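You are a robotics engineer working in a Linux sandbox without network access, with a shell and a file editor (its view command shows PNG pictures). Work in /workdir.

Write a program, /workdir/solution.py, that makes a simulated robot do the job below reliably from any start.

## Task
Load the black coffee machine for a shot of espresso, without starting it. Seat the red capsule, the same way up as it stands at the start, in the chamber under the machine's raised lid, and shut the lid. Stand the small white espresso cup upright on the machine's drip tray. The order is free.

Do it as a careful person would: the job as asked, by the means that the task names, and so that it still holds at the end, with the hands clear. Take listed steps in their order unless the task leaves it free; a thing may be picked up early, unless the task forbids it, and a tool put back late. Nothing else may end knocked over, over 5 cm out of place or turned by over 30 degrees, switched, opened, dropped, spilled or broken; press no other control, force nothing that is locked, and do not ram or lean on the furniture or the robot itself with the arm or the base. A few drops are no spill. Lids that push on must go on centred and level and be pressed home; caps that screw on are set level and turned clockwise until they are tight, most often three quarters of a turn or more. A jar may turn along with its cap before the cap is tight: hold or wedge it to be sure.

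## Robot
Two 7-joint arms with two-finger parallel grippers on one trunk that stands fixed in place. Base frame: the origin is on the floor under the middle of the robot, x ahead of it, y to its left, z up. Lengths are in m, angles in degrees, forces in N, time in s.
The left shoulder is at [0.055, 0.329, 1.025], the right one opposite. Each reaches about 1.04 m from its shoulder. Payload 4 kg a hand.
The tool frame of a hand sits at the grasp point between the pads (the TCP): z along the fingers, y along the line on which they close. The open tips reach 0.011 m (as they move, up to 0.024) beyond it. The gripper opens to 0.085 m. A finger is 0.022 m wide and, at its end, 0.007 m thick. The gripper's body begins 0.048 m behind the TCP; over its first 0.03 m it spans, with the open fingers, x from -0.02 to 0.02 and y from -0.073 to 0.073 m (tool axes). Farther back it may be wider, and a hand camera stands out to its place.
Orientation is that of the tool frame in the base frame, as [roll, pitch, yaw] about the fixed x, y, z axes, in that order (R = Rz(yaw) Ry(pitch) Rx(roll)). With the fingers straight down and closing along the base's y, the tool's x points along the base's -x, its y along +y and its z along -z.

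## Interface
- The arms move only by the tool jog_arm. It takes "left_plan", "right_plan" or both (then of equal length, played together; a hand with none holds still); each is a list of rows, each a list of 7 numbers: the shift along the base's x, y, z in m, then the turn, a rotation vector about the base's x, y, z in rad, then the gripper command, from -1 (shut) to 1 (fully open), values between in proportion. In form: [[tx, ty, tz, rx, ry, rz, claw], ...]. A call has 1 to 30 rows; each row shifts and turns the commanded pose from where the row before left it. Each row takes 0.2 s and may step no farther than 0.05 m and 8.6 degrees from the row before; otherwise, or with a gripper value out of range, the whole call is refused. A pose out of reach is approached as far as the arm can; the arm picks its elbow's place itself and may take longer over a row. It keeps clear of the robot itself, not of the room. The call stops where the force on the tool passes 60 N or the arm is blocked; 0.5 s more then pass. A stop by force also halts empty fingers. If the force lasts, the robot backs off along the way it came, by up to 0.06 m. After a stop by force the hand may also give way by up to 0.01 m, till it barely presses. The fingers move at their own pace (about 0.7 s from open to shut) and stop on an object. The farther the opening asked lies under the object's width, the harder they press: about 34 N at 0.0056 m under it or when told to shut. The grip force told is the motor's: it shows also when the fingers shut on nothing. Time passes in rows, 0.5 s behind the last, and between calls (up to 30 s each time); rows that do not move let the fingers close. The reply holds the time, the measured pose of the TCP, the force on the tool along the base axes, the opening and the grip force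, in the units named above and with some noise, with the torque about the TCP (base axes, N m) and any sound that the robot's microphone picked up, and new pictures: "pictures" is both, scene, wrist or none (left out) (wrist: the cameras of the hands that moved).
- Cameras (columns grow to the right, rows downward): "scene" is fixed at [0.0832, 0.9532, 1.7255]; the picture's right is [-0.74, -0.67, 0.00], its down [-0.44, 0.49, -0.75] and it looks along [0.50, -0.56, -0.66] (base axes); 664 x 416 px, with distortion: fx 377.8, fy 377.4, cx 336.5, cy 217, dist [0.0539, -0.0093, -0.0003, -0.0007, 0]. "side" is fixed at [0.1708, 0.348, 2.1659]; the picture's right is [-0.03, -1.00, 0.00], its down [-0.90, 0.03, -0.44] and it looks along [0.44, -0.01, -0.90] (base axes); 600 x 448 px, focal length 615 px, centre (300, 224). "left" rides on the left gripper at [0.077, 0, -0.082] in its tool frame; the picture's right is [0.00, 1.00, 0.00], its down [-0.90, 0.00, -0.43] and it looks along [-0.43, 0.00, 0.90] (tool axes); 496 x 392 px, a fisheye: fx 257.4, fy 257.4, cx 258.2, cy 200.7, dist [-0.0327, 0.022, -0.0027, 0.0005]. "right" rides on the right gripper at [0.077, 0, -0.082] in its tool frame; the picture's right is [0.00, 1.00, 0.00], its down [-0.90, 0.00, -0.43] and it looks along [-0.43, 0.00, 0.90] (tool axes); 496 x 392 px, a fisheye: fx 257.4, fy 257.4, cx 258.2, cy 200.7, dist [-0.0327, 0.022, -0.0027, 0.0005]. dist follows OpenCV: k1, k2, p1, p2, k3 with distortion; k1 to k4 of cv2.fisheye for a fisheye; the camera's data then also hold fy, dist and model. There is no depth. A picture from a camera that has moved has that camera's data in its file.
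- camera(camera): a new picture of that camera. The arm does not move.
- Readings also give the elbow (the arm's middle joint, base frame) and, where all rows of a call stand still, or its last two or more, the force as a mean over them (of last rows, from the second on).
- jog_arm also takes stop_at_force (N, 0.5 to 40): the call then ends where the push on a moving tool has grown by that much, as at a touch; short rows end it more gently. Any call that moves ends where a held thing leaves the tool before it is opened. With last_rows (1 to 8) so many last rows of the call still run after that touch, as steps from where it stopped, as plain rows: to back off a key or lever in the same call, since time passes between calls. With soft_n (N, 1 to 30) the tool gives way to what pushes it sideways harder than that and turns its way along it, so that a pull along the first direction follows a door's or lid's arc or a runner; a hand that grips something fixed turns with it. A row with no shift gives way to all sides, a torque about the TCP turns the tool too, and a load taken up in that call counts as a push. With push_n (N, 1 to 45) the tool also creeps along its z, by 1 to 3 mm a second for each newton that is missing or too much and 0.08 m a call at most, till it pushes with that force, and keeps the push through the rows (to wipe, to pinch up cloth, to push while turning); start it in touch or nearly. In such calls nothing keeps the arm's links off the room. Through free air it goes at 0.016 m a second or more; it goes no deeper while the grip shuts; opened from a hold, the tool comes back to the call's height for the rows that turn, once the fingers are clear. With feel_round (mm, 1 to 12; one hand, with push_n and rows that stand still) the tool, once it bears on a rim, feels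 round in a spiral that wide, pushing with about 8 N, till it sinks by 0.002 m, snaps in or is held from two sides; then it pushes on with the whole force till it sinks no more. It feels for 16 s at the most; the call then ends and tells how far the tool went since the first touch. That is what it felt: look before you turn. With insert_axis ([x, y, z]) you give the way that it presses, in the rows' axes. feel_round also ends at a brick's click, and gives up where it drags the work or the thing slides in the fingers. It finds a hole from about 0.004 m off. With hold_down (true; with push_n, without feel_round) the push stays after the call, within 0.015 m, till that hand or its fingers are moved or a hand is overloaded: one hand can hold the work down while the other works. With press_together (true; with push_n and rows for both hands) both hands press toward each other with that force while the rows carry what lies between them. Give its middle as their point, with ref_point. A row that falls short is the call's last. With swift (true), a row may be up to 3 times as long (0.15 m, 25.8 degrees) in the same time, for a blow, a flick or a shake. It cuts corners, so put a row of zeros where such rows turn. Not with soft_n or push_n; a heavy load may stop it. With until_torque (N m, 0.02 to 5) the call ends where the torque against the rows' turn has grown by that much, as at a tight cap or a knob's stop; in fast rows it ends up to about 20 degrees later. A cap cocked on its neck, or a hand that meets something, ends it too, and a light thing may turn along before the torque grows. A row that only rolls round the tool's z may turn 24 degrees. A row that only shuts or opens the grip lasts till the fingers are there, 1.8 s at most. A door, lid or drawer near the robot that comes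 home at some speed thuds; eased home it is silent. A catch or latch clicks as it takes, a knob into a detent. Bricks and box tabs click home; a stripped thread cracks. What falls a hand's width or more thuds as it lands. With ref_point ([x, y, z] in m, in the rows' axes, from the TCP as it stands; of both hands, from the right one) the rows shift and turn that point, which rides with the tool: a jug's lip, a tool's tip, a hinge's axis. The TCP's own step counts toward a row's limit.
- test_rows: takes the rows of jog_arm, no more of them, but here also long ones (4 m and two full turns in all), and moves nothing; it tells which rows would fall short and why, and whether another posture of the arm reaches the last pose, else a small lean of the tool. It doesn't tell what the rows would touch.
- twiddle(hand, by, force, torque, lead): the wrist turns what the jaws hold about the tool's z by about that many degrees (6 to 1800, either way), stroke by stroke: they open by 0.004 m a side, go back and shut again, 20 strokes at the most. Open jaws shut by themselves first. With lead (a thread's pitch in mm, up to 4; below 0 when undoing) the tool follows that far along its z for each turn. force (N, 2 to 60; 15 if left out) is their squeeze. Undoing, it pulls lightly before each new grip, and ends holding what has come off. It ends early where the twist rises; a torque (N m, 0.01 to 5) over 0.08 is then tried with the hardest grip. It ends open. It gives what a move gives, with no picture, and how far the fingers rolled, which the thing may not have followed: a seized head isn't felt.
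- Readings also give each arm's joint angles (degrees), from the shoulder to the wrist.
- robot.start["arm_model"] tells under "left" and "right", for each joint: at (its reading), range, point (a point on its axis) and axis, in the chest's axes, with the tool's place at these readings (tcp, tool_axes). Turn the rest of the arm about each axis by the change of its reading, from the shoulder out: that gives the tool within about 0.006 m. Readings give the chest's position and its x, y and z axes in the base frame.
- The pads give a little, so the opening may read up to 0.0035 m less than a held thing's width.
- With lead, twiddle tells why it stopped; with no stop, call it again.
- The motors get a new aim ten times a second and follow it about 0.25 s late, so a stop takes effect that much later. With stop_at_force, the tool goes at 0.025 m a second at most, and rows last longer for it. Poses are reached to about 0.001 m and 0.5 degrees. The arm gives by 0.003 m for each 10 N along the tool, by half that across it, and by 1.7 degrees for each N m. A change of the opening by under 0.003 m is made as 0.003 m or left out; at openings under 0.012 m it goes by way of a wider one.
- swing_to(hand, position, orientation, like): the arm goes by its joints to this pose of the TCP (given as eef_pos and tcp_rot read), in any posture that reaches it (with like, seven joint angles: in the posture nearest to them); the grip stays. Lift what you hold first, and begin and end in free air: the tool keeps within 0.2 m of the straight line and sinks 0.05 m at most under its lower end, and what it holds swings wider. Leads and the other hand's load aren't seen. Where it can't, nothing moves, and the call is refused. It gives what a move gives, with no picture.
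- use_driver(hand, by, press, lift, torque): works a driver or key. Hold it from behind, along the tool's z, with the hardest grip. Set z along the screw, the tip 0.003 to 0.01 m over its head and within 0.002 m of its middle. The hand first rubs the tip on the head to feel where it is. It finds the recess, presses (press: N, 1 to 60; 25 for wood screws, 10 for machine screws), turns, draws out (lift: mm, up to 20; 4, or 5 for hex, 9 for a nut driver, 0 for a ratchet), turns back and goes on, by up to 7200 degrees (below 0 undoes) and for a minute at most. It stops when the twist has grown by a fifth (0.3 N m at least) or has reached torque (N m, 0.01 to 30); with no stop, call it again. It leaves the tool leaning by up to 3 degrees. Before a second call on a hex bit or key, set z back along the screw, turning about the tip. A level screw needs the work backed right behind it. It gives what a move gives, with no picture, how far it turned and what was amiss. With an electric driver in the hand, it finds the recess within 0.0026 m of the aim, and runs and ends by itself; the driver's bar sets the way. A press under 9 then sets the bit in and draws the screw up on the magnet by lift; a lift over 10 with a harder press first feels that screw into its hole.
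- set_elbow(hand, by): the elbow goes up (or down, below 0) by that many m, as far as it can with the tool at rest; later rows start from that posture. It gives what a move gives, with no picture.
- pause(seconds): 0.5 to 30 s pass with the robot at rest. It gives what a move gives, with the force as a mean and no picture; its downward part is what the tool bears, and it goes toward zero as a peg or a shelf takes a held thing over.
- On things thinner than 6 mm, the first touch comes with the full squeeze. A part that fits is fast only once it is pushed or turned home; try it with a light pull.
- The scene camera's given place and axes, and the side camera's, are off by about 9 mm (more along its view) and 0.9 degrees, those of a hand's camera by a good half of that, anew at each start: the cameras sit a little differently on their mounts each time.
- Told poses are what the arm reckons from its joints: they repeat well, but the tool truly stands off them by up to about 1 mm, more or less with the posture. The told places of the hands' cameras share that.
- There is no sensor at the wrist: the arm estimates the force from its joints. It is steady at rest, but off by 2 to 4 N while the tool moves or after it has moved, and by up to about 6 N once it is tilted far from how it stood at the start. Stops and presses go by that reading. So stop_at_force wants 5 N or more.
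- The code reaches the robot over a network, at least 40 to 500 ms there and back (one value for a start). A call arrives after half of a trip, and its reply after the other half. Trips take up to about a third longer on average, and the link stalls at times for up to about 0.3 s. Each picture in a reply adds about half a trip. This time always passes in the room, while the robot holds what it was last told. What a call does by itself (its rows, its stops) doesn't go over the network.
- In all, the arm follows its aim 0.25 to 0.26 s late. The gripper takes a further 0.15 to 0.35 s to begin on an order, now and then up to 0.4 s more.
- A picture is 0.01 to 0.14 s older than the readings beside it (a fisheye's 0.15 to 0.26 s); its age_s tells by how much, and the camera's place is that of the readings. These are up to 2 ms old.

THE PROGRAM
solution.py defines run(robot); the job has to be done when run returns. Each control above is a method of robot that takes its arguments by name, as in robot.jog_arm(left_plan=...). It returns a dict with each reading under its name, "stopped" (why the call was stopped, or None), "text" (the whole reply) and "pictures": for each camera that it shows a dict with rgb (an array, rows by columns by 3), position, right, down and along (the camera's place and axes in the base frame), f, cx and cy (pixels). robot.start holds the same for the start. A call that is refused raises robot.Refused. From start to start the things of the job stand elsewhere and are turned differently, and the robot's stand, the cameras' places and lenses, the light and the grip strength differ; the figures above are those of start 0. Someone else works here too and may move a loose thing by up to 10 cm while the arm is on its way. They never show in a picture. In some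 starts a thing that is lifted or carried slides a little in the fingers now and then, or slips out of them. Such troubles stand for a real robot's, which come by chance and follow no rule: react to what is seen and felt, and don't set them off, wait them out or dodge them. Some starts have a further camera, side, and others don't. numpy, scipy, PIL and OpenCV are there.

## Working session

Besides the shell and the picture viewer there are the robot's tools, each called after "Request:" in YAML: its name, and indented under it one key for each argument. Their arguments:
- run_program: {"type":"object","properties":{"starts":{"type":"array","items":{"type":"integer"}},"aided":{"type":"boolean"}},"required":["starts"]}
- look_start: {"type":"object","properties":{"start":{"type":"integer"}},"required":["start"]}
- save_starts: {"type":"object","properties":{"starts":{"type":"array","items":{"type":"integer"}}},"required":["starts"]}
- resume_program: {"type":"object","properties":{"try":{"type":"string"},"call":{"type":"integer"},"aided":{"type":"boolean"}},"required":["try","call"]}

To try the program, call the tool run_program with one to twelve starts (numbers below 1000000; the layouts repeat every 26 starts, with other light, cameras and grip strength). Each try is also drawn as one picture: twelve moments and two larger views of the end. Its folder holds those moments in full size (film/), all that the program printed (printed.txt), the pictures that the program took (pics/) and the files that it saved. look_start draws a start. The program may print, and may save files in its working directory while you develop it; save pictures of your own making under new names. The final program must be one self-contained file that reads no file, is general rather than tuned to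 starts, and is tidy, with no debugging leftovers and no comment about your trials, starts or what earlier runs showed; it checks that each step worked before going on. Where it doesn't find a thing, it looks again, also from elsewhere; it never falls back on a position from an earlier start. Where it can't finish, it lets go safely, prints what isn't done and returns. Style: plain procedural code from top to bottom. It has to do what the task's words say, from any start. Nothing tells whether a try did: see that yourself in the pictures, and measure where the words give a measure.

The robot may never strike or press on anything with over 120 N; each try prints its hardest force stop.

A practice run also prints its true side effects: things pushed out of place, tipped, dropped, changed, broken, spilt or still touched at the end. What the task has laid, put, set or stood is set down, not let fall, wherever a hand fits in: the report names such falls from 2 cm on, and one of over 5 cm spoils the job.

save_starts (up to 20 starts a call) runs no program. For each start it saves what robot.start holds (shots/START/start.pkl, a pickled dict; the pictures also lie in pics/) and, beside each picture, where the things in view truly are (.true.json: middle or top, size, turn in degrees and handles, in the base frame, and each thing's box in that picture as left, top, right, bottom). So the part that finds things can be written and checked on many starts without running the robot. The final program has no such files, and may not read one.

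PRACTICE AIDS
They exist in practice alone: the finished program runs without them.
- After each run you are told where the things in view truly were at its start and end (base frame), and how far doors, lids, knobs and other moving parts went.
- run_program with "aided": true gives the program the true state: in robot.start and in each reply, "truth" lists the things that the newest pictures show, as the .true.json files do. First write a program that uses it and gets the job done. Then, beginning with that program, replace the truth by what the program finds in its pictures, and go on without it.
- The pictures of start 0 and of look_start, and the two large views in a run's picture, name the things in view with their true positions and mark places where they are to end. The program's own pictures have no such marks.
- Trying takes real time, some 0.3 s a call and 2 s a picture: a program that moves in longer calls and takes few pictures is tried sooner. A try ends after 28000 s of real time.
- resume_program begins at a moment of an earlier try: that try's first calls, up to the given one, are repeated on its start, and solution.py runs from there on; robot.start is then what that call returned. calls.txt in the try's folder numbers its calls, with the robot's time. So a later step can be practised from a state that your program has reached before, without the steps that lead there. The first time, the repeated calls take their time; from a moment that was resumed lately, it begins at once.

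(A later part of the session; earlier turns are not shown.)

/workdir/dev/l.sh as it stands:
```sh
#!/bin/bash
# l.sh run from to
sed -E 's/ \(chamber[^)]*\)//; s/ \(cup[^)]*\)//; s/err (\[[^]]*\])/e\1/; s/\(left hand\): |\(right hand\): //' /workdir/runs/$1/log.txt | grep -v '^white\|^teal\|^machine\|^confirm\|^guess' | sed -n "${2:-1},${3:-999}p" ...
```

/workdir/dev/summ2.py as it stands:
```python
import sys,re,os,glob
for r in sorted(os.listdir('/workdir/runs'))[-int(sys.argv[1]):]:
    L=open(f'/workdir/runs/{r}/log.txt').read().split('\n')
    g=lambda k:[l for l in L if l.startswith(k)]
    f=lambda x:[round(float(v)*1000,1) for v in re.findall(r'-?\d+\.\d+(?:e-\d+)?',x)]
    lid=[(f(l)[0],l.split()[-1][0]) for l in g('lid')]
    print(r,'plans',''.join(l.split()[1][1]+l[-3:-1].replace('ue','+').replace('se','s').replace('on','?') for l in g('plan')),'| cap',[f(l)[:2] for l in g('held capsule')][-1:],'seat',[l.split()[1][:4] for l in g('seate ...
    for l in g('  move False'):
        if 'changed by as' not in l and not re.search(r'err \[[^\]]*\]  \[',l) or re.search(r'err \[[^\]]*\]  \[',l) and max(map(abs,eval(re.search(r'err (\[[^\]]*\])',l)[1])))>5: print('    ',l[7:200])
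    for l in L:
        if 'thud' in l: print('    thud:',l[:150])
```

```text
truly, parts that move: capsule lid turns from 0 (shut) to 80 (open) degrees: 62 at the start, -0 to 62 on the way, -0 at the end; hob four zone key slides from 0 (shut) to 2 (open) mm: -0 at the start, -0 to -0 on the way, -0 at the end; hob three zone key slides from 0 (shut) to 2 (open) mm: -0 at the start, -0 to -0 on the way, -0 at the end; hob two zone key slides from 0 (shut) to 2 (open) mm: -0 at the start, -0 to -0 on the way, -0 at the end; hob one zone key slides from 0 (shut) to 2 (open) mm: -0 at the start, -0 to -0 on the way, -0 at the end; oven temperature dial turns from 0 (shut) to 260 (open) degrees: 0 at the start, 0 to 0 on the way, 0 at the end; hob plus key slides from 0 (shut) to 2 (open) mm: -0 at the start, -0 to -0 on the way, -0 at the end; hob minus key slides from 0 (shut) to 2 (open) mm: -0 at the start, -0 to -0 on the way, -0 at the end
Done: cup on the tray, capsule seated, lid shut.

start 112: the program ran to its end; ended at 131 s after 73 calls; force stops 0; side effects: none; picture: runs/022_start112/film.png
truly, at the start (base frame, m): coffee capsule middle [0.77, -0.172, 0.933], turned -51.0 degrees; capsule chamber top [0.849, -0.312, 1.11], turned -45.0 degrees; capsule lid middle [0.874, -0.337, 1.195], turned to 62.0 degrees (shut 0.0, open 80.0); espresso cup middle [0.544, -0.36, 0.949], turned 112.0 degrees; coffee machine drip tray top [0.843, -0.305, 0.936], turned -45.0 degrees; hob power key middle [0.374, -0.508, 0.926], slid to -0.0 (shut 0.0, open 0.002); hob minus key middle [0.346, -0.537, 0.926], slid to -0.0 (shut 0.0, open 0.002); hob plus key middle [0.317, -0.565, 0.926], slid to -0.0 (shut 0.0, open 0.002); oven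 mode dial middle [0.374, -0.423, 0.82], turned to 0.0 degrees (shut 0.0, open 270.0); hob one zone key middle [0.275, -0.607, 0.926], slid to -0.0 (shut 0.0, open 0.002); coffee capsule middle [0.682, -0.23, 0.933], turned -45.0 degrees; hob two zone key middle [0.247, -0.636, 0.926], slid to -0.0 (shut 0.0, open 0.002); used capsule pot middle [0.739, -0.392, 0.995], turned -45.0 degrees; hob three zone key middle [0.218, -0.664, 0.926], slid to -0.0 (shut 0.0, open 0.002); hob four zone key middle [0.19, -0.692, 0.926], slid to -0.0 (shut 0.0, open 0.002)
truly, at the end (base frame, m): coffee capsule middle [0.85, -0.313, 1.123], turned -70.0 degrees; capsule chamber top [0.849, -0.312, 1.11], turned -45.0 degrees; capsule lid middle [0.853, -0.316, 1.147], turned to -0.0 degrees (shut 0.0, open 80.0); espresso cup middle [0.832, -0.287, 0.965], turned 112.0 degrees; coffee machine drip tray top [0.843, -0.305, 0.936], turned -45.0 degrees; coffee capsule middle [0.682, -0.23, 0.933], turned -45.0 degrees; used capsule pot middle [0.739, -0.392, 0.995], turned -45.0 degrees; microwave power dial middle [0.981, -0.095, 1.114], turned to 180.0 degrees (shut 0.0, open 180.0)
truly, parts that move: capsule lid turns from 0 (shut) to 80 (open) degrees: 62 at the start, 0 to 62 on the way, -0 at the end; hob power key slides from 0 (shut) to 2 (open) mm: -0 at the start, -0 to -0 on the way, -0 at the end; hob minus key slides from 0 (shut) to 2 (open) mm: -0 at the start, -0 to -0 on the way, -0 at the end; hob plus key slides from 0 (shut) to 2 (open) mm: -0 at the start, -0 to -0 on the way, -0 at the end; oven mode dial turns from 0 (shut) to 270 (open) degrees: 0 at the start, 0 to 0 on the way, 0 at the end; hob one zone key slides from 0 (shut) to 2 (open) mm: -0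 at the start, -0 to -0 on the way, -0 at the end; hob two zone key slides from 0 (shut) to 2 (open) mm: -0 at the start, -0 to -0 on the way, -0 at the end; hob three zone key slides from 0 (shut) to 2 (open) mm: -0 at the start, -0 to -0 on the way, -0 at the end
The cup is not in the hand; looking for it again.
Done: cup on the tray, capsule seated, lid shut.

start 114: the program ran to its end; ended at 377 s after 258 calls; force stops 0; side effects: none; picture: runs/022_start114/film.png
truly, at the start (base frame, m): coffee capsule middle [0.595, 0.429, 0.933], turned 99.0 degrees; capsule chamber top [0.821, 0.28, 1.11], turned 0.0 degrees; capsule lid middle [0.857, 0.28, 1.195], turned to 62.0 degrees (shut 0.0, open 80.0); espresso cup middle [0.68, 0.325, 0.949], turned 168.0 degrees; coffee machine drip tray top [0.812, 0.28, 0.936], turned 0.0 degrees; tap spout middle [0.279, 0.917, 1.192], turned to 0.0 degrees (shut 0.0, open 60.0); hob one zone key middle [0.624, -0.335, 0.926], slid to -0.0 (shut 0.0, open 0.002); hob two zone key middle [0.624, -0.375, 0.926], slid to -0.0 (shut 0.0, open 0.002); hob plus key middle [0.624, -0.275, 0.926], slid to -0.0 (shut 0.0, open 0.002); hob three zone key middle [0.624, -0.415, 0.926], slid to -0.0 (shut 0.0, open 0.002); hob minus key middle [0.624, -0.235, 0.926], slid to -0.0 (shut 0.0, open 0.002); hob four zone key middle [0.624, -0.455, 0.926], slid to -0.0 (shut 0.0, open 0.002); hob power key middle [0.624, -0.195, 0.926], slid to -0.0 (shut 0.0, open 0.002); hot tap middle [0.216, 0.995, 0.993], turned to 0.0 degrees (shut 0.0, open 85.0); oven temperature dial middle [0.564, -0.475, 0.82], turned to 0.0 degrees (shut 0.0, open 260.0); cold tap middle [0.343, 0.995, 0.993], turned to 0.0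 degrees (shut 0.0, open 85.0)
truly, at the end (base frame, m): coffee capsule middle [0.82, 0.279, 1.123], turned 100.0 degrees; capsule chamber top [0.821, 0.28, 1.11], turned 0.0 degrees; capsule lid middle [0.827, 0.28, 1.147], turned to -0.0 degrees (shut 0.0, open 80.0); espresso cup middle [0.788, 0.284, 0.965], turned 171.0 degrees; coffee machine drip tray top [0.812, 0.28, 0.936], turned 0.0 degrees; hob one zone key middle [0.624, -0.335, 0.926], slid to -0.0 (shut 0.0, open 0.002); hob two zone key middle [0.624, -0.375, 0.926], slid to -0.0 (shut 0.0, open 0.002); hob plus key middle [0.624, -0.275, 0.926], slid to -0.0 (shut 0.0, open 0.002); hob three zone key middle [0.624, -0.415, 0.926], slid to -0.0 (shut 0.0, open 0.002); coffee capsule middle [0.645, 0.22, 0.933], turned 0.0 degrees; hob minus key middle [0.624, -0.235, 0.926], slid to -0.0 (shut 0.0, open 0.002); hob four zone key middle [0.624, -0.455, 0.926], slid to -0.0 (shut 0.0, open 0.002); hob power key middle [0.624, -0.195, 0.926], slid to -0.0 (shut 0.0, open 0.002); oven temperature dial middle [0.564, -0.475, 0.82], turned to 0.0 degrees (shut 0.0, open 260.0); used capsule pot middle [0.8, 0.145, 0.995], turned 0.0 degrees; oven mode dial middle [0.564, -0.135, 0.82], turned to 0.0 degrees (shut 0.0, open 270.0)
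truly, parts that move: capsule lid turns from 0 (shut) to 80 (open) degrees: 62 at the start, 0 to 62 on the way, -0 at the end; tap spout turns from 0 (shut) to 60 (open) degrees: 0 at the start, 0 to 0 on the way, 0 at the end; hob one zone key slides from 0 (shut) to 2 (open) mm: -0 at the start, -0 to -0 on the way, -0 at the end; hob two zone key slides from 0 (shut) to 2 (open) mm: -0 at the start, -0 to -0 on the way, -0 at the end; hob plus key slides from 0 (shut) to 2 (open) mm: -0 at the start, -0 to -0 on the way, -0 at the end; hob three zone key slides from 0 (shut) to 2 (open) mm: -0 at the start, -0 to -0 on the way, -0 at the end; hob minus key slides from 0 (shut) to 2 (open) mm: -0 at the start, -0 to -0 on the way, -0 at the end; hob four zone key slides from 0 (shut) to 2 (open) mm: -0 at the start, -0 to -0 on the way, -0 at the end
Done: cup on the tray, capsule seated, lid shut.

start 116: the program ran to its end; ended at 174 s after 79 calls; force stops 0; side effects: none; picture: runs/022_start116/film.png
truly, at the start (base frame, m): coffee capsule middle [0.654, 0.446, 0.933], turned 111.0 degrees; capsule chamber top [0.821, 0.28, 1.11], turned 0.0 degrees; capsule lid middle [0.857, 0.28, 1.195], turned to 62.0 degrees (shut 0.0, open 80.0); espresso cup middle [0.683, 0.123, 0.949], turned 118.0 degrees; coffee machine drip tray top [0.812, 0.28, 0.936], turned 0.0 degrees; hob one zone key middle [0.624, -0.335, 0.926], slid to -0.0 (shut 0.0, open 0.002); hob two zone key middle [0.624, -0.375, 0.926], slid to -0.0 (shut 0.0, open 0.002); hob plus key middle [0.624, -0.275, 0.926], slid to -0.0 (shut 0.0, open 0.002); hob three zone key middle [0.624, -0.415, 0.926], slid to -0.0 (shut 0.0, open 0.002); hob minus key middle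 [0.624, -0.235, 0.926], slid to -0.0 (shut 0.0, open 0.002); hob four zone key middle [0.624, -0.455, 0.926], slid to -0.0 (shut 0.0, open 0.002); hob power key middle [0.624, -0.195, 0.926], slid to -0.0 (shut 0.0, open 0.002); coffee capsule middle [0.645, 0.22, 0.933], turned 0.0 degrees; oven temperature dial middle [0.564, -0.475, 0.82], turned to 0.0 degrees (shut 0.0, open 260.0); oven mode dial middle [0.564, -0.135, 0.82], turned to 0.0 degrees (shut 0.0, open 270.0); microwave power dial middle [0.76, 0.526, 1.114], turned to 180.0 degrees (shut 0.0, open 180.0)
truly, at the end (base frame, m): coffee capsule middle [0.818, 0.28, 1.123], turned 95.0 degrees; capsule chamber top [0.821, 0.28, 1.11], turned 0.0 degrees; capsule lid middle [0.827, 0.28, 1.147], turned to -0.0 degrees (shut 0.0, open 80.0); espresso cup middle [0.792, 0.289, 0.965], turned 149.0 degrees; coffee machine drip tray top [0.812, 0.28, 0.936], turned 0.0 degrees; hob one zone key middle [0.624, -0.335, 0.926], slid to -0.0 (shut 0.0, open 0.002); hob two zone key middle [0.624, -0.375, 0.926], slid to -0.0 (shut 0.0, open 0.002); hob plus key middle [0.624, -0.275, 0.926], slid to -0.0 (shut 0.0, open 0.002); hob three zone key middle [0.624, -0.415, 0.926], slid to -0.0 (shut 0.0, open 0.002); coffee capsule middle [0.645, 0.22, 0.933], turned 0.0 degrees; hob minus key middle [0.624, -0.235, 0.926], slid to -0.0 (shut 0.0, open 0.002); hob four zone key middle [0.624, -0.455, 0.926], slid to -0.0 (shut 0.0, open 0.002); hob power key middle [0.624, -0.195, 0.926], slid to -0.0 (shut 0.0, open 0.002); oven temperature dial middle [0.564, -0.475, 0.82], turned to 0.0 degrees (shut 0.0, open 260.0); used capsule pot middle [0.8, 0.145, 0.995], turned 0.0 degrees; oven mode dial middle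 [0.564, -0.135, 0.82], turned to 0.0 degrees (shut 0.0, open 270.0)
truly, parts that move: capsule lid turns from 0 (shut) to 80 (open) degrees: 62 at the start, -0 to 62 on the way, -0 at the end; hob one zone key slides from 0 (shut) to 2 (open) mm: -0 at the start, -0 to -0 on the way, -0 at the end; hob two zone key slides from 0 (shut) to 2 (open) mm: -0 at the start, -0 to -0 on the way, -0 at the end; hob plus key slides from 0 (shut) to 2 (open) mm: -0 at the start, -0 to -0 on the way, -0 at the end; hob three zone key slides from 0 (shut) to 2 (open) mm: -0 at the start, -0 to -0 on the way, -0 at the end; hob minus key slides from 0 (shut) to 2 (open) mm: -0 at the start, -0 to -0 on the way, -0 at the end; hob four zone key slides from 0 (shut) to 2 (open) mm: -0 at the start, -0 to -0 on the way, -0 at the end; hob power key slides from 0 (shut) to 2 (open) mm: -0 at the start, -0 to -0 on the way, -0 at the end
The capsule is not in the hand; looking for it again.
Done: cup on the tray, capsule seated, lid shut.

start 119: the program ran to its end; ended at 131 s after 64 calls; force stops 0; side effects: none; picture: runs/022_start119/film.png
truly, at the start (base frame, m): coffee capsule middle [0.675, -0.204, 0.933], turned -114.0 degrees; capsule chamber top [0.779, -0.383, 1.11], turned -45.0 degrees; capsule lid middle [0.804, -0.408, 1.195], turned to 62.0 degrees (shut 0.0, open 80.0); espresso cup middle [0.528, -0.515, 0.949], turned -74.0 degrees; coffee machine drip tray top [0.772, -0.376, 0.936], turned -45.0 degrees; coffee capsule middle [0.612, -0.301, 0.933], turned -45.0 degrees; hob power key middle [0.303, -0.579, 0.926], slid to -0.0 (shut 0.0, open 0.002); used capsule pot middle [0.668, -0.463, 0.995], turned -45.0 degrees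; hob minus key middle [0.275, -0.607, 0.926], slid to -0.0 (shut 0.0, open 0.002); oven mode dial middle [0.303, -0.494, 0.82], turned to 0.0 degrees (shut 0.0, open 270.0); hob plus key middle [0.247, -0.636, 0.926], slid to -0.0 (shut 0.0, open 0.002); hob one zone key middle [0.204, -0.678, 0.926], slid to -0.0 (shut 0.0, open 0.002); kitchen roll middle [0.728, -0.587, 1.04], turned -45.0 degrees
truly, at the end (base frame, m): coffee capsule middle [0.779, -0.384, 1.123], turned -126.0 degrees; capsule chamber top [0.779, -0.383, 1.11], turned -45.0 degrees; capsule lid middle [0.783, -0.387, 1.147], turned to -0.0 degrees (shut 0.0, open 80.0); espresso cup middle [0.767, -0.38, 0.965], turned -80.0 degrees; coffee machine drip tray top [0.772, -0.376, 0.936], turned -45.0 degrees; coffee capsule middle [0.612, -0.301, 0.933], turned -45.0 degrees; used capsule pot middle [0.668, -0.463, 0.995], turned -45.0 degrees; microwave power dial middle [0.91, -0.165, 1.114], turned to 180.0 degrees (shut 0.0, open 180.0)
truly, parts that move: capsule lid turns from 0 (shut) to 80 (open) degrees: 62 at the start, -0 to 62 on the way, -0 at the end; hob power key slides from 0 (shut) to 2 (open) mm: -0 at the start, -0 to -0 on the way, -0 at the end; hob minus key slides from 0 (shut) to 2 (open) mm: -0 at the start, -0 to -0 on the way, -0 at the end; oven mode dial turns from 0 (shut) to 270 (open) degrees: 0 at the start, 0 to 0 on the way, 0 at the end; hob plus key slides from 0 (shut) to 2 (open) mm: -0 at the start, -0 to -0 on the way, -0 at the end; hob one zone key slides from 0 (shut) to 2 (open) mm: -0 at the start, -0 to -0 on the way, -0 at the end; microwave power dial turns from 0 (shut) to 180 (open) degrees: 180 at the start, 180 to 180 on the way, 180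 at the end; microwave timer dial turns from 0 (shut) to 300 (open) degrees: -0 at the start, -0 to -0 on the way, -0 at the end
Done: cup on the tray, capsule seated, lid shut.

start 128: the program ran to its end; ended at 154 s after 65 calls; force stops 0; side effects: none; picture: runs/022_start128/film.png
truly, at the start (base frame, m): coffee capsule middle [0.727, 0.521, 0.933], turned -70.0 degrees; capsule chamber top [0.821, 0.38, 1.11], turned 0.0 degrees; capsule lid middle [0.857, 0.38, 1.195], turned to 62.0 degrees (shut 0.0, open 80.0); espresso cup middle [0.741, 0.096, 0.949], turned -9.0 degrees; coffee machine drip tray top [0.812, 0.38, 0.936], turned 0.0 degrees; hob four zone key middle [0.624, -0.355, 0.926], slid to -0.0 (shut 0.0, open 0.002); hob three zone key middle [0.624, -0.315, 0.926], slid to -0.0 (shut 0.0, open 0.002); hob two zone key middle [0.624, -0.275, 0.926], slid to -0.0 (shut 0.0, open 0.002); coffee capsule middle [0.645, 0.32, 0.933], turned 0.0 degrees; hob one zone key middle [0.624, -0.235, 0.926], slid to -0.0 (shut 0.0, open 0.002); hob plus key middle [0.624, -0.175, 0.926], slid to -0.0 (shut 0.0, open 0.002); oven temperature dial middle [0.564, -0.375, 0.82], turned to 0.0 degrees (shut 0.0, open 260.0); hob minus key middle [0.624, -0.135, 0.926], slid to -0.0 (shut 0.0, open 0.002); hob power key middle [0.624, -0.095, 0.926], slid to -0.0 (shut 0.0, open 0.002)
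truly, at the end (base frame, m): coffee capsule middle [0.818, 0.379, 1.123], turned -79.0 degrees; capsule chamber top [0.821, 0.38, 1.11], turned 0.0 degrees; capsule lid middle [0.827, 0.38, 1.147], turned to -0.0 degrees (shut 0.0, open 80.0); espresso cup middle [0.819, 0.367, 0.965], turned -44.0 degrees; coffee machine drip tray top [0.812, 0.38, 0.936], turned 0.0 degrees; hob four zone key middle [0.624, -0.355, 0.926], slid to -0.0 (shut 0.0, open 0.002); hob three zone key middle [0.624, -0.315, 0.926], slid to -0.0 (shut 0.0, open 0.002); hob two zone key middle [0.624, -0.275, 0.926], slid to -0.0 (shut 0.0, open 0.002); coffee capsule middle [0.645, 0.32, 0.933], turned 0.0 degrees; hob one zone key middle [0.624, -0.235, 0.926], slid to -0.0 (shut 0.0, open 0.002); hob plus key middle [0.624, -0.175, 0.926], slid to -0.0 (shut 0.0, open 0.002); oven temperature dial middle [0.564, -0.375, 0.82], turned to 0.0 degrees (shut 0.0, open 260.0); hob minus key middle [0.624, -0.135, 0.926], slid to -0.0 (shut 0.0, open 0.002); hob power key middle [0.624, -0.095, 0.926], slid to -0.0 (shut 0.0, open 0.002); used capsule pot middle [0.8, 0.245, 0.995], turned 0.0 degrees; microwave power dial middle [0.76, 0.626, 1.114], turned to 180.0 degrees (shut 0.0, open 180.0)
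truly, parts that move: capsule lid turns from 0 (shut) to 80 (open) degrees: 62 at the start, -0 to 62 on the way, -0 at the end; hob four zone key slides from 0 (shut) to 2 (open) mm: -0 at the start, -0 to -0 on the way, -0 at the end; hob three zone key slides from 0 (shut) to 2 (open) mm: -0 at the start, -0 to -0 on the way, -0 at the end; hob two zone key slides from 0 (shut) to 2 (open) mm: -0 at the start, -0 to -0 on the way, -0 at the end; hob one zone key slides from 0 (shut) to 2 (open) mm: -0 at the start, -0 to -0 on the way, -0 at the end; hob plus key slides from 0 (shut) to 2 (open) mm: -0 at the start, -0 to -0 on the way, -0 at the end; oven temperature dial turns from 0 (shut) to 260 (open) degrees: 0 at the start, 0 to 0 on the way, 0 at the end; hob minus key slides from 0 (shut) to 2 (open) mm: -0 at the start, -0 to -0 on the way, -0 at the end
Done: cup on the tray, capsule seated, lid shut.
```

```bash
cd /workdir; python3 dev/summ2.py 12 | cut -c1-330
```

```text
022_start104 plans a+u+ | cap [[0.4, 0.6]] seat ['0.94'] cup [[3.4, -1.1, -2.8]] lid [(5.3, 'F'), (0.8, 'T')] unreach 0
022_start105 plans a+u+ | cap [[0.2, -0.1]] seat ['0.92'] cup [[5.1, 0.8, -4.9]] lid [(5.0, 'F'), (0.2, 'T')] unreach 0
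022_start107 plans a+a+u+ | cap [[-0.5, 0.2]] seat ['0.90'] cup [[2.8, -0.1, -4.7]] lid [(5.4, 'F'), (1.0, 'T')] unreach 0
     False [-0.061,-0.001,1.183,3.412,57.0] err [-77.4,40.6,-126.0,0.1,0.0] 8 (left hand): the held thing left the tool; the comman [-156,-33,-112,107,-104,47,97] (-0.1 -1.9 2.8) 0.0265 33.5 
022_start108 plans a+u+ | cap [[-0.5, -0.4]] seat ['0.90'] cup [[2.2, -0.3, -1.8]] lid [(7.7, 'F'), (3.0, 'T'), (3.2, 'T'), (3.1, 'T')] unreach 0
022_start109 plans a+u+u+u+u+ | cap [[-1.9, 0.8]] seat ['0.95'] cup [[3.1, -0.2, -3.3]] lid [(5.9, 'F'), (1.1, 'T')] unreach 3
     False [-0.134,0.001,1.006,-12.0,66.0] err [-10.6,-36.2,28.3,14.0,0.0]  [175,-71,94,84,132,117,-106] (-0.4 -1.2 0.4) 0.0589 77.0 
     False [-0.123,0.001,1.006,-12.0,66.0] err [-51.8,-41.0,29.1,17.9,0.0]  [175,-68,95,90,-52,-117,69] (-0.3 0.6 0.7) 0.0595 117.7 
     False [-0.206,-0.251,1.015,98.0,66.0] err [-0.2,-0.7,0.8,-0.0,-0.1] 5 (right hand): the held thing left the tool; the comma [91,-58,98,118,-13,27,89] (-0.7 0.6 -0.7) 0.0506 153.4 
022_start110 plans a+u+ | cap [[-0.0, 0.1]] seat ['0.94'] cup [[1.8, -0.4, -2.1]] lid [(6.0, 'F'), (1.4, 'T')] unreach 0
022_start111 plans a+u+ | cap [[-3.5, -0.3]] seat ['0.92'] cup [[2.2, 0.5, -5.1]] lid [(5.1, 'F'), (0.7, 'T')] unreach 0
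     False [-0.15,0.0,1.21,3.309,60.0] err [1.1,-19.6,-0.2,-1.6,-0.3]  [-69,22,-79,96,-127,-24,143] (-0.2 2.9 -0.8) 0.0 118.2 
022_start112 plans a+u+u+ | cap [[-0.2, -0.4]] seat ['0.93'] cup [[3.5, -0.8, -4.5]] lid [(5.7, 'F'), (1.3, 'T')] unreach 0
     False [-0.167,-0.26,1.015,-2.5,66.0] err [0.2,-1.0,-0.4,0.0,0.1] 5 (right hand): the held thing left the tool; the comma [80,57,89,126,-12,8,-52] (0.9 -0.6 -0.7) 0.05 59.5 
022_start114 plans asasasasasasasasasasasasasasasasasasasasasasasasasu+a+ | cap [[-0.2, 0.3]] seat ['0.89'] cup [[3.9, -0.1, -3.7]] lid [(3.6, 'F'), (-1.2, 'T')] unreach 0
022_start116 plans a+a+u+ | cap [[-0.0, -0.0]] seat ['0.89'] cup [[1.5, 0.1, -4.3]] lid [(5.1, 'F'), (0.4, 'T')] unreach 0
     False [-0.061,0.0,1.183,-1.582,57.0] err [-100.0,110.3,-190.7,6.6,0.0] 4 (left hand): the held thing left the tool; the comman [31,28,51,122,44,-30,-52] (-0.4 -1.5 -0.6) 0.0264 41.2 
022_start119 plans a+u+ | cap [[-0.9, -0.5]] seat ['0.93'] cup [[1.5, 0.3, -6.2]] lid [(5.0, 'F'), (0.6, 'T')] unreach 0
022_start128 plans a+u+ | cap [[-0.8, 0.1]] seat ['0.92'] cup [[3.2, -0.4, -4.4]] lid [(5.1, 'F'), (0.7, 'T')] unreach 0
```

```bash
cd /workdir; W=150 dev/l.sh 022_start114 1 75
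```

```text
  move True [-0.632,0.364,1.21,-1.645,0.2] e[0.2,0.3,-0.6,-0.0,0.0]  [-111,9,-56,70,8,104,60] (0.0 -0.3 -0.5) 0.0852 9.6 
  move True [-0.3,0.0,1.22,-1.645,55.0] e[-0.1,0.3,-0.4,0.3,0.0]  [-103,-48,-40,109,-80,82,60] (0.0 -1.2 -1.4) 0.0852 14.0 
  look 0 measure_machine
  move True [-0.115,0.034,1.19,-16.53,60.0] e[0.2,-0.5,0.9,-0.0,-0.2]  [-138,-42,-81,92,-100,78,78] (1.2 0.9 -3.1) 0.0852 17.0 
  look 1 measure_machine
  move True [-0.119,-0.018,1.19,8.441,60.0] e[0.2,-0.5,-0.4,-0.1,0.1]  [-118,-56,-65,93,-90,60,41] (2.2 1.1 -2.6) 0.0852 19.6 
  look 2 measure_machine
  grip 0.085 0.0852 0.2 
  move True [-0.36,-0.06,1.21,-1.604,45.0] e[-0.3,0.9,-0.1,-0.2,-0.1]  [-89,-48,-36,104,-63,84,46] (1.2 0.1 -2.1) 0.0852 23.1 
  look 3 survey
cup [-0.1207,0.0414,0.92] 0.8958
capsule (0.9932 [-0.2247,0.1484,0.92] 0 0) (0.99 0.88) 0.9127
  grip 0.06 0.0605 0.0 
plan capsule {place=[-0.2247,0.1484,0.92] lean=0 azimuth=0} ([-0.2247,0.1484,0.952,0.0,0.0] [-0.21,-0.18,0.952,-1.6036,0.0] False)
  move True [-0.225,0.148,1.002,0.0,0.0] e[-0.0,-0.2,-0.6,-0.0,0.1]  [-160,-54,-95,65,-55,99,47] (1.3 0.7 -0.4) 0.0605 29.7 
  look 4 look_for
capsule (0.9386 [-0.2257,0.1492,0.92] 0 0) (0.94 0.77) 0.8541
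  move True [-0.226,0.149,0.952,0.0,0.0] e[0.3,-0.6,1.1,-0.0,0.1]  [-159,-57,-96,71,-57,94,50] (-0.8 -1.8 0.1) 0.0605 33.0 
  look 5 look_for
capsule (0.4914 [-0.2301,0.1495,0.92] 100 90) (0.47 0.37) 0.4914
  move True [-0.225,0.148,1.002,0.0,0.0] e[-0.4,0.7,-0.2,-0.0,-0.2]  [-160,-54,-95,65,-55,99,47] (-0.7 0.0 0.8) 0.0605 35.5 
  look 6 look_for
capsule (0.9694 [-0.2253,0.1486,0.92] 0 0) (0.97 0.8) 0.858
plan capsule {place=[-0.2253,0.1486,0.92] lean=0 azimuth=0} ([-0.2253,0.1486,0.952,0.0,0.0] [-0.21,-0.18,0.952,-1.6036,0.0] False)
  move True [-0.225,0.149,1.002,0.0,0.0] e[0.2,-1.1,0.1,-0.0,0.2]  [-160,-54,-95,66,-55,99,47] (-0.6 -0.9 0.3) 0.0605 37.5 
  look 7 look_for
capsule (0.9103 [-0.2262,0.1488,0.92] 0 0) (0.91 0.75) 0.8559
  move True [-0.226,0.149,0.952,0.0,0.0] e[-0.1,0.2,-0.3,-0.0,0.2]  [-158,-57,-96,72,-57,93,50] (-0.9 0.4 -1.2) 0.0605 41.0 
  look 8 look_for
capsule (0.4721 [-0.2309,0.1486,0.92] 100 90) (0.45 0.36) 0.4721
  move True [-0.225,0.149,1.002,0.0,0.0] e[-0.3,0.8,0.6,0.3,-0.1]  [-160,-54,-95,65,-55,99,47] (0.9 -0.3 -0.4) 0.0605 43.5 
  look 9 look_for
capsule (0.9757 [-0.2251,0.1488,0.92] 0 0) (0.98 0.8) 0.8568
plan capsule {place=[-0.2251,0.1488,0.92] lean=0 azimuth=0} ([-0.2251,0.1488,0.952,0.0,0.0] [-0.21,-0.18,0.952,-1.6036,0.0] False)
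  move True [-0.225,0.149,1.002,0.0,0.0] e[0.1,-0.5,-0.7,-0.2,-0.2]  [-160,-54,-95,65,-55,99,47] (0.7 0.3 0.0) 0.0605 45.5 
  look 10 look_for
capsule (0.9174 [-0.2262,0.1493,0.92] 0 0) (0.92 0.76) 0.8603
  move True [-0.226,0.149,0.952,0.0,0.0] e[0.2,-0.5,0.6,-0.2,-0.2]  [-159,-57,-97,71,-57,94,50] (0.4 -1.7 1.3) 0.0605 48.8 
  look 11 look_for
capsule (0.4947 [-0.2298,0.1492,0.92] 100 90) (0.47 0.37) 0.4947
  move True [-0.225,0.149,1.002,0.0,0.0] e[0.1,0.3,0.8,0.3,0.2]  [-160,-54,-96,65,-55,99,47] (1.2 0.1 -0.4) 0.0605 51.3 
  look 12 look_for
capsule (0.9323 [-0.2257,0.1491,0.92] 0 0) (0.93 0.77) 0.8626
plan capsule {place=[-0.2257,0.1491,0.92] lean=0 azimuth=0} ([-0.2257,0.1491,0.952,0.0,0.0] [-0.21,-0.18,0.952,-1.6036,0.0] False)
  move True [-0.226,0.149,1.002,0.0,0.0] e[0.3,-0.5,-1.0,-0.1,0.1]  [-160,-54,-95,66,-54,99,47] (0.8 -1.0 -0.1) 0.0605 53.3 
  look 13 look_for
capsule (0.9171 [-0.2265,0.1495,0.92] 0 0) (0.92 0.75) 0.8615
  move True [-0.227,0.15,0.952,0.0,0.0] e[0.2,0.3,-0.0,-0.2,0.1]  [-158,-58,-96,72,-57,94,51] (-0.7 -0.6 0.4) 0.0605 56.6 
  look 14 look_for
capsule (0.4831 [-0.2306,0.1489,0.92] 100 90) (0.46 0.37) 0.4831
  move True [-0.226,0.149,1.002,0.0,0.0] e[-0.4,0.5,1.1,0.4,0.1]  [-160,-54,-94,66,-55,99,47] (-1.2 -0.7 -0.5) 0.0605 59.1 
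  look 15 look_for
capsule (0.9669 [-0.225,0.1486,0.92] 0 0) (0.97 0.79) 0.8541
plan capsule {place=[-0.225,0.1486,0.92] lean=0 azimuth=0} ([-0.225,0.1486,0.952,0.0,0.0] [-0.21,-0.18,0.952,-1.6036,0.0] False)
  move True [-0.225,0.149,1.002,0.0,0.0] e[0.2,0.3,-0.5,-0.1,-0.3]  [-160,-54,-95,65,-55,100,47] (-0.9 -0.5 0.6) 0.0605 61.1 
  look 16 look_for
capsule (0.9032 [-0.2261,0.1494,0.92] 0 0) (0.9 0.74) 0.8485
  move True [-0.226,0.149,0.952,0.0,0.0] e[-0.1,-0.9,-0.8,-0.1,0.1]  [-158,-57,-96,72,-57,94,50] (0.7 0.2 1.1) 0.0605 64.4 
  look 17 look_for
capsule (0.5197 [-0.2291,0.1492,0.92] 100 90) (0.5 0.39) 0.5197
  move True [-0.225,0.149,1.002,0.0,0.0] e[-0.1,-0.3,0.5,-0.1,0.1]  [-160,-54,-95,66,-55,99,47] (1.7 -1.0 -0.3) 0.0605 66.9 
  look 18 look_for
capsule (0.9071 [-0.2263,0.1492,0.92] 0 0) (0.91 0.75) 0.8531
  grip 0.085 0.0852 0.0 
  move True [-0.36,-0.06,1.21,-1.604,45.0] e[0.4,-0.2,0.5,0.2,-0.1]  [-88,-47,-37,104,-62,82,44] (2.0 -0.3 -3.0) 0.0852 72.5 
  look 19 survey
cup [-0.1206,0.0419,0.92] 0.8958
capsule (0.9916 [-0.2245,0.1486,0.92] 0 0) (0.99 0.87) 0.9071
  grip 0.06 0.0605 0.1 
plan capsule {place=[-0.2245,0.1486,0.92] lean=0 azimuth=0} ([-0.2245,0.1486,0.952,0.0,0.0] [-0.21,-0.18,0.952,-1.6036,0.0] False)
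  move True [-0.224,0.149,1.002,0.0,0.0] e[-0.6,0.6,0.5,-0.2,-0.2]  [-160,-53,-97,65,-53,99,47] (-0.3 0.6 -0.6) 0.0605 78.8 
  look 20 look_for
capsule (0.9709 [-0.2252,0.1488,0.92] 0 0) (0.97 0.8) 0.8529
  move True [-0.225,0.149,0.952,0.0,0.0] e[-0.4,0.0,-1.0,0.1,0.1]  [-159,-56,-98,72,-56,92,49] (-0.7 0.7 0.7) 0.0605 82.3 
  look 21 look_for
```

```bash
cd /workdir; W=200 dev/l.sh 022_start109 1 200 | grep -v '  look\|  grip' | cut -c1-175
```

```text
  move True [-0.295,-0.363,1.21,22.047,-0.0] e[0.2,0.1,0.4,-0.2,-0.2]  [102,1,107,76,-1,103,-19] (0.4 0.3 -0.6) 0.0851 8.3 
  move True [-0.3,0.0,1.22,22.047,55.0] e[-0.9,1.7,-1.0,-0.1,0.2]  [82,41,82,67,-5,59,-45] (0.0 0.0 2.4) 0.0851 12.4 
  move True [-0.119,-0.012,1.19,5.956,60.0] e[0.6,-1.8,0.5,0.1,0.0]  [58,49,78,61,-9,53,-46] (-0.6 0.4 0.6) 0.0851 15.3 
  move True [-0.103,-0.062,1.19,30.943,60.0] e[-0.5,1.0,-0.2,0.1,-0.2]  [57,25,63,89,-7,20,-17] (1.1 0.9 2.3) 0.0851 18.0 
  move True [-0.36,-0.06,1.21,20.953,45.0] e[0.0,-0.0,-0.6,0.0,0.4]  [94,32,85,75,-3,65,-43] (1.0 -0.9 1.0) 0.0851 21.6 
cup [-0.2041,-0.2453,0.92] 0.9792
capsule (0.9452 [-0.2484,0.0423,0.92] 0 0) (0.95 0.84) 0.8607
plan capsule {place=[-0.2484,0.0423,0.92] lean=0 azimuth=0} ([-0.257,0.0351,0.951,40.0,57.0] [-0.0106,-0.004,1.1605,20.9525,57.0] True)
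  move True [-0.27,0.024,1.001,40.0,57.0] e[0.2,-0.2,-0.2,0.1,0.0]  [72,41,59,105,-10,1,-31] (0.4 1.2 2.6) 0.0605 27.5 
capsule (0.9969 [-0.249,0.0435,0.92] 0 0) (1.0 0.77) 0.8525
  move True [-0.258,0.036,0.951,40.0,57.0] e[0.7,0.4,0.1,0.0,0.0]  [66,46,53,105,-11,-4,-33] (-1.5 -0.4 2.4) 0.0605 31.0 
capsule (1.0048 [-0.249,0.0437,0.92] 0 0) (1.0 0.69) 0.8536
  move True [-0.257,0.035,0.991,40.0,57.0] e[-0.1,-0.1,-0.7,-0.4,0.0]  [69,42,56,103,-10,1,-31] (0.9 0.6 0.2) 0.0294 35.6 
  move True [-0.061,-0.004,1.183,20.953,57.0] e[-0.6,0.3,0.4,0.2,-0.1]  [47,40,62,65,-11,39,-27] (0.5 0.2 2.5) 0.0294 41.2 
mouth [0.0005,-0.0,0.0] 25
held capsule [-0.001,0.0,-0.0026] 0.7292
  move True [-0.01,-0.004,1.181,20.953,57.0] e[0.2,-0.7,-1.0,-0.2,-0.2]  [37,42,57,58,-14,40,-24] (-0.4 -0.4 3.3) 0.0294 43.9 
held capsule [-0.0019,0.0008,-0.0027] 0.7083
  move True [-0.009,-0.005,1.16,20.953,57.0] e[0.1,0.4,0.1,0.2,0.3]  [38,42,57,62,-14,35,-24] (1.3 0.7 2.6) 0.0294 47.4 
  move True [-0.08,-0.011,1.184,21.179,56.9] e[0.7,-0.5,-1.2,0.0,-0.1]  [50,39,64,69,-11,38,-28] (0.9 -0.4 2.7) 0.0448 52.1 
seated 0.9515
  move True [-0.36,-0.06,1.21,20.953,45.0] e[-0.0,0.1,0.1,0.1,0.0]  [93,31,82,74,0,65,-45] (0.8 0.2 0.0) 0.0848 57.6 
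cup [-0.2044,-0.2454,0.92] 0.9792
  unreachable [-0.013,0.0,0.991,0.0,66.0]
plan cup {place=[-0.2044,-0.2454,0.92] lean=0 azimuth=66.0} ([-0.2046,-0.2484,0.975,86.0,66.0] [-0.0236,0.0006,0.991,-12.0,66.0] True)
  move True [-0.206,-0.267,1.025,86.0,66.0] e[0.1,-0.4,0.4,-0.1,0.1]  [85,-48,99,128,132,-18,-64] (0.7 2.1 0.9) 0.0848 63.8 
cup [-0.207,-0.2426,0.92] 0.875
  move True [-0.207,-0.246,0.975,86.0,66.0] e[-0.5,0.1,-0.6,-0.1,-0.2]  [92,-60,100,131,131,-4,-57] (0.4 0.0 2.3) 0.0848 67.5 
cup [-0.2072,-0.2429,0.92] 0.875
  move True [-0.205,-0.248,1.015,86.0,66.0] e[-0.1,0.0,0.3,0.3,0.1]  [89,-52,99,128,133,-13,-64] (0.3 0.0 -0.6) 0.0592 72.2 
  move False [-0.134,0.001,1.006,-12.0,66.0] e[-10.6,-36.2,28.3,14.0,0.0]  [175,-71,94,84,132,117,-106] (-0.4 -1.2 0.4) 0.0589 77.0 
  move True [-0.205,-0.248,1.015,86.0,66.0] e[-0.1,0.9,0.1,0.0,-0.1]  [94,-84,70,128,80,36,-7] (0.1 1.3 0.1) 0.0589 81.4 
  move False [-0.207,-0.246,0.967,86.0,66.0] e[1.1,-0.5,8.0,0.0,-0.1] 24 the force on the tool changed by as mu [94,-88,76,130,88,34,-9] (0.4 0.9 2.2) 0.0589 87.0 
  move True [-0.206,-0.246,1.025,86.053,66.301] e[-0.4,-0.1,0.3,-0.0,-0.4]  [94,-83,69,127,79,36,-7] (0.4 2.7 1.7) 0.0851 91.0 
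  move True [-0.36,-0.06,1.21,20.953,45.0] e[0.8,-0.0,-0.6,0.1,0.0]  [25,19,-32,72,55,84,-82] (0.3 -1.4 1.8) 0.0851 97.3 
cup [-0.2049,-0.246,0.92] 0.9583
plan cup {place=[-0.2049,-0.246,0.92] lean=0 azimuth=64.5} ([-0.2044,-0.249,0.975,99.5,66.0] [-0.0129,0.0006,0.991,-12.0,66.0] True)
  move True [-0.201,-0.267,1.025,99.5,66.0] e[-0.0,0.3,-1.0,-0.2,0.2]  [89,-68,88,115,13,32,64] (1.2 2.4 1.0) 0.0851 103.7 
cup [-0.2074,-0.2433,0.92] 0.8958
  move True [-0.207,-0.246,0.975,99.5,66.0] e[-0.5,1.2,-0.1,0.1,0.1]  [94,-72,94,118,17,25,66] (-0.7 0.2 0.2) 0.0851 107.3 
cup [-0.2075,-0.2439,0.92] 0.8542
  move True [-0.204,-0.249,1.015,99.5,66.0] e[0.2,-0.3,0.1,0.1,-0.2]  [92,-68,89,116,14,30,63] (0.6 3.0 -2.7) 0.0595 111.8 
  move False [-0.123,0.001,1.006,-12.0,66.0] e[-51.8,-41.0,29.1,17.9,0.0]  [175,-68,95,90,-52,-117,69] (-0.3 0.6 0.7) 0.0595 117.7 
  move True [-0.204,-0.249,1.015,99.5,66.0] e[0.2,-1.0,-1.5,-0.2,-0.1]  [96,-47,113,116,-39,37,115] (0.8 1.3 0.4) 0.0595 122.4 
  move False [-0.207,-0.246,0.967,99.5,66.0] e[-0.7,-0.5,8.2,0.3,-0.1] 23 the force on the tool changed by as mu [98,-53,114,118,-37,31,119] (0.7 1.3 1.3) 0.0595 127.9 
  move True [-0.208,-0.247,1.025,99.83,65.901] e[0.4,-0.2,-0.4,0.0,0.0]  [95,-46,111,116,-38,38,113] (-0.5 1.9 -0.6) 0.0851 131.7 
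  move True [-0.36,-0.06,1.21,20.953,45.0] e[-1.1,1.0,-0.8,-0.2,-0.1]  [-95,-28,-109,71,6,65,-50] (1.5 -1.7 1.8) 0.0851 138.0 
cup [-0.2061,-0.248,0.92] 0.9583
plan cup {place=[-0.2061,-0.248,0.92] lean=0 azimuth=63.0} ([-0.2056,-0.251,0.975,98.0,66.0] [-0.0129,0.0006,0.991,-12.0,66.0] True)
  move True [-0.203,-0.269,1.025,98.0,66.0] e[1.2,-0.3,-0.4,-0.0,0.1]  [88,-58,97,117,-13,31,89] (-0.1 1.0 1.6) 0.0851 144.9 
cup [-0.2089,-0.2446,0.92] 0.875
  move True [-0.208,-0.248,0.975,98.0,66.0] e[-0.2,0.3,0.2,-0.0,0.1]  [94,-63,102,120,-10,22,92] (-1.3 1.1 0.4) 0.0851 148.5 
cup [-0.2087,-0.2453,0.92] 0.9167
  move False [-0.206,-0.251,1.015,98.0,66.0] e[-0.2,-0.7,0.8,-0.0,-0.1] 5 the held thing left the tool; the comma [91,-58,98,118,-13,27,89] (-0.7 0.6 -0.7) 0.0506 153.4 
  move True [-0.36,-0.06,1.21,20.953,45.0] e[0.1,-0.6,0.1,0.1,-0.2]  [62,16,22,73,35,73,-71] (0.1 -0.7 2.9) 0.0851 162.6 
cup [-0.2031,-0.2637,0.92] 0.9583
  unreachable [-0.013,0.0,0.991,0.0,66.0]
  unreachable [-0.013,0.0,0.991,0.0,66.0]
plan cup {place=[-0.2031,-0.2637,0.92] lean=0 azimuth=66.0} ([-0.2033,-0.2667,0.975,86.0,66.0] [-0.0236,0.0006,0.991,-12.0,66.0] True)
  move True [-0.205,-0.285,1.025,86.0,66.0] e[0.8,-0.7,0.6,-0.1,0.0]  [-10,25,44,127,96,-86,-33] (0.7 0.1 0.1) 0.0851 168.6 
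cup [-0.2054,-0.2598,0.92] 0.875
  move True [-0.206,-0.263,0.975,86.0,66.0] e[-0.3,-0.4,0.1,-0.1,0.0]  [-10,33,40,130,88,-85,-23] (0.7 1.1 1.8) 0.0851 172.5 
cup [-0.2058,-0.2604,0.92] 0.8125
  move True [-0.203,-0.267,1.015,86.0,66.0] e[-0.0,-0.1,-0.3,0.5,0.2]  [-8,27,43,127,92,-85,-31] (1.0 1.2 0.5) 0.0592 177.5 
  move True [-0.134,0.001,1.006,-12.0,66.0] e[-0.8,0.5,0.2,-0.2,-0.3]  [56,73,77,55,-6,63,-77] (0.5 -2.0 -0.3) 0.0592 182.8 
held cup [0.0031,-0.0002,-0.0033] 0.8958
  move True [-0.027,0.001,1.006,-12.0,66.0] e[-0.8,-1.5,-0.6,-0.3,0.1]  [43,74,75,44,-6,61,-74] (-0.6 -0.5 0.4) 0.0592 188.7 
  move False [-0.027,0.001,0.986,-12.0,66.0] e[0.9,0.5,5.2,0.3,0.1] 10 the force on the tool changed by as mu [43,75,74,45,-6,59,-75] (0.6 -0.9 3.7) 0.0592 191.6 
  move True [-0.134,0.001,1.036,-12.222,65.7] e[-0.1,-0.0,-0.2,0.1,0.0]  [56,70,76,53,-4,65,-76] (-0.7 -0.9 1.3) 0.0781 196.6 
cup [-0.0204,0.0002,0.936] 1.0
  move True [-0.085,-0.006,1.294,20.953,66.0] e[-0.0,0.1,0.3,-0.2,0.1]  [52,35,66,60,0,41,-35] (-0.3 -0.4 2.1) 0.0 203.2 
  move True [0.019,-0.006,1.294,20.953,66.0] e[-0.2,0.3,-0.9,0.1,-0.0]  [32,40,54,46,-7,42,-26] (-0.7 0.5 0.1) 0.0 205.6 
  move True [-0.062,-0.006,1.184,20.953,66.0] e[0.2,0.0,0.3,-0.3,0.0]  [53,41,65,75,-1,24,-39] (-0.3 -1.0 2.9) 0.0 213.4 
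  move True [-0.063,-0.006,1.184,20.953,66.0] e[0.2,-0.3,-0.3,0.2,-0.1]  [53,40,65,76,-1,23,-38] (0.7 0.7 2.1) 0.0 214.5 
  move False [-0.063,-0.006,1.155,20.953,66.0] e[0.2,-0.1,20.9,0.2,0.0] 10 the force on the tool changed by as mu [53,41,65,77,-1,22,-39] (1.4 -0.3 3.3) 0.0 217.2 
lid 0.0059 False
  move True [-0.063,-0.006,1.184,20.953,66.0] e[0.2,-0.5,-0.0,-0.0,-0.1]  [53,40,65,76,-1,24,-39] (-1.5 -1.2 2.3) 0.0 232.7 
  move False [-0.063,-0.006,1.155,20.953,66.0] e[-0.6,-0.1,16.1,0.1,0.3] 12 the force on the tool changed by as mu [54,41,66,78,-1,21,-40] (1.8 0.0 3.5) 0.0 236.0 
lid 0.0011 True
  move True [-0.15,0.0,1.21,20.953,60.0] e[0.0,-0.5,-0.1,-0.0,0.0]  [62,37,68,72,0,40,-41] (0.9 -0.2 1.4) 0.0 238.8 
  move True [-0.36,-0.06,1.21,20.953,45.0] e[-0.2,0.3,0.0,0.0,-0.4]  [91,28,76,74,4,66,-49] (0.4 -1.9 2.4) 0.0851 243.6 
cup [-0.0212,0.0006,0.936] 0.9583
```

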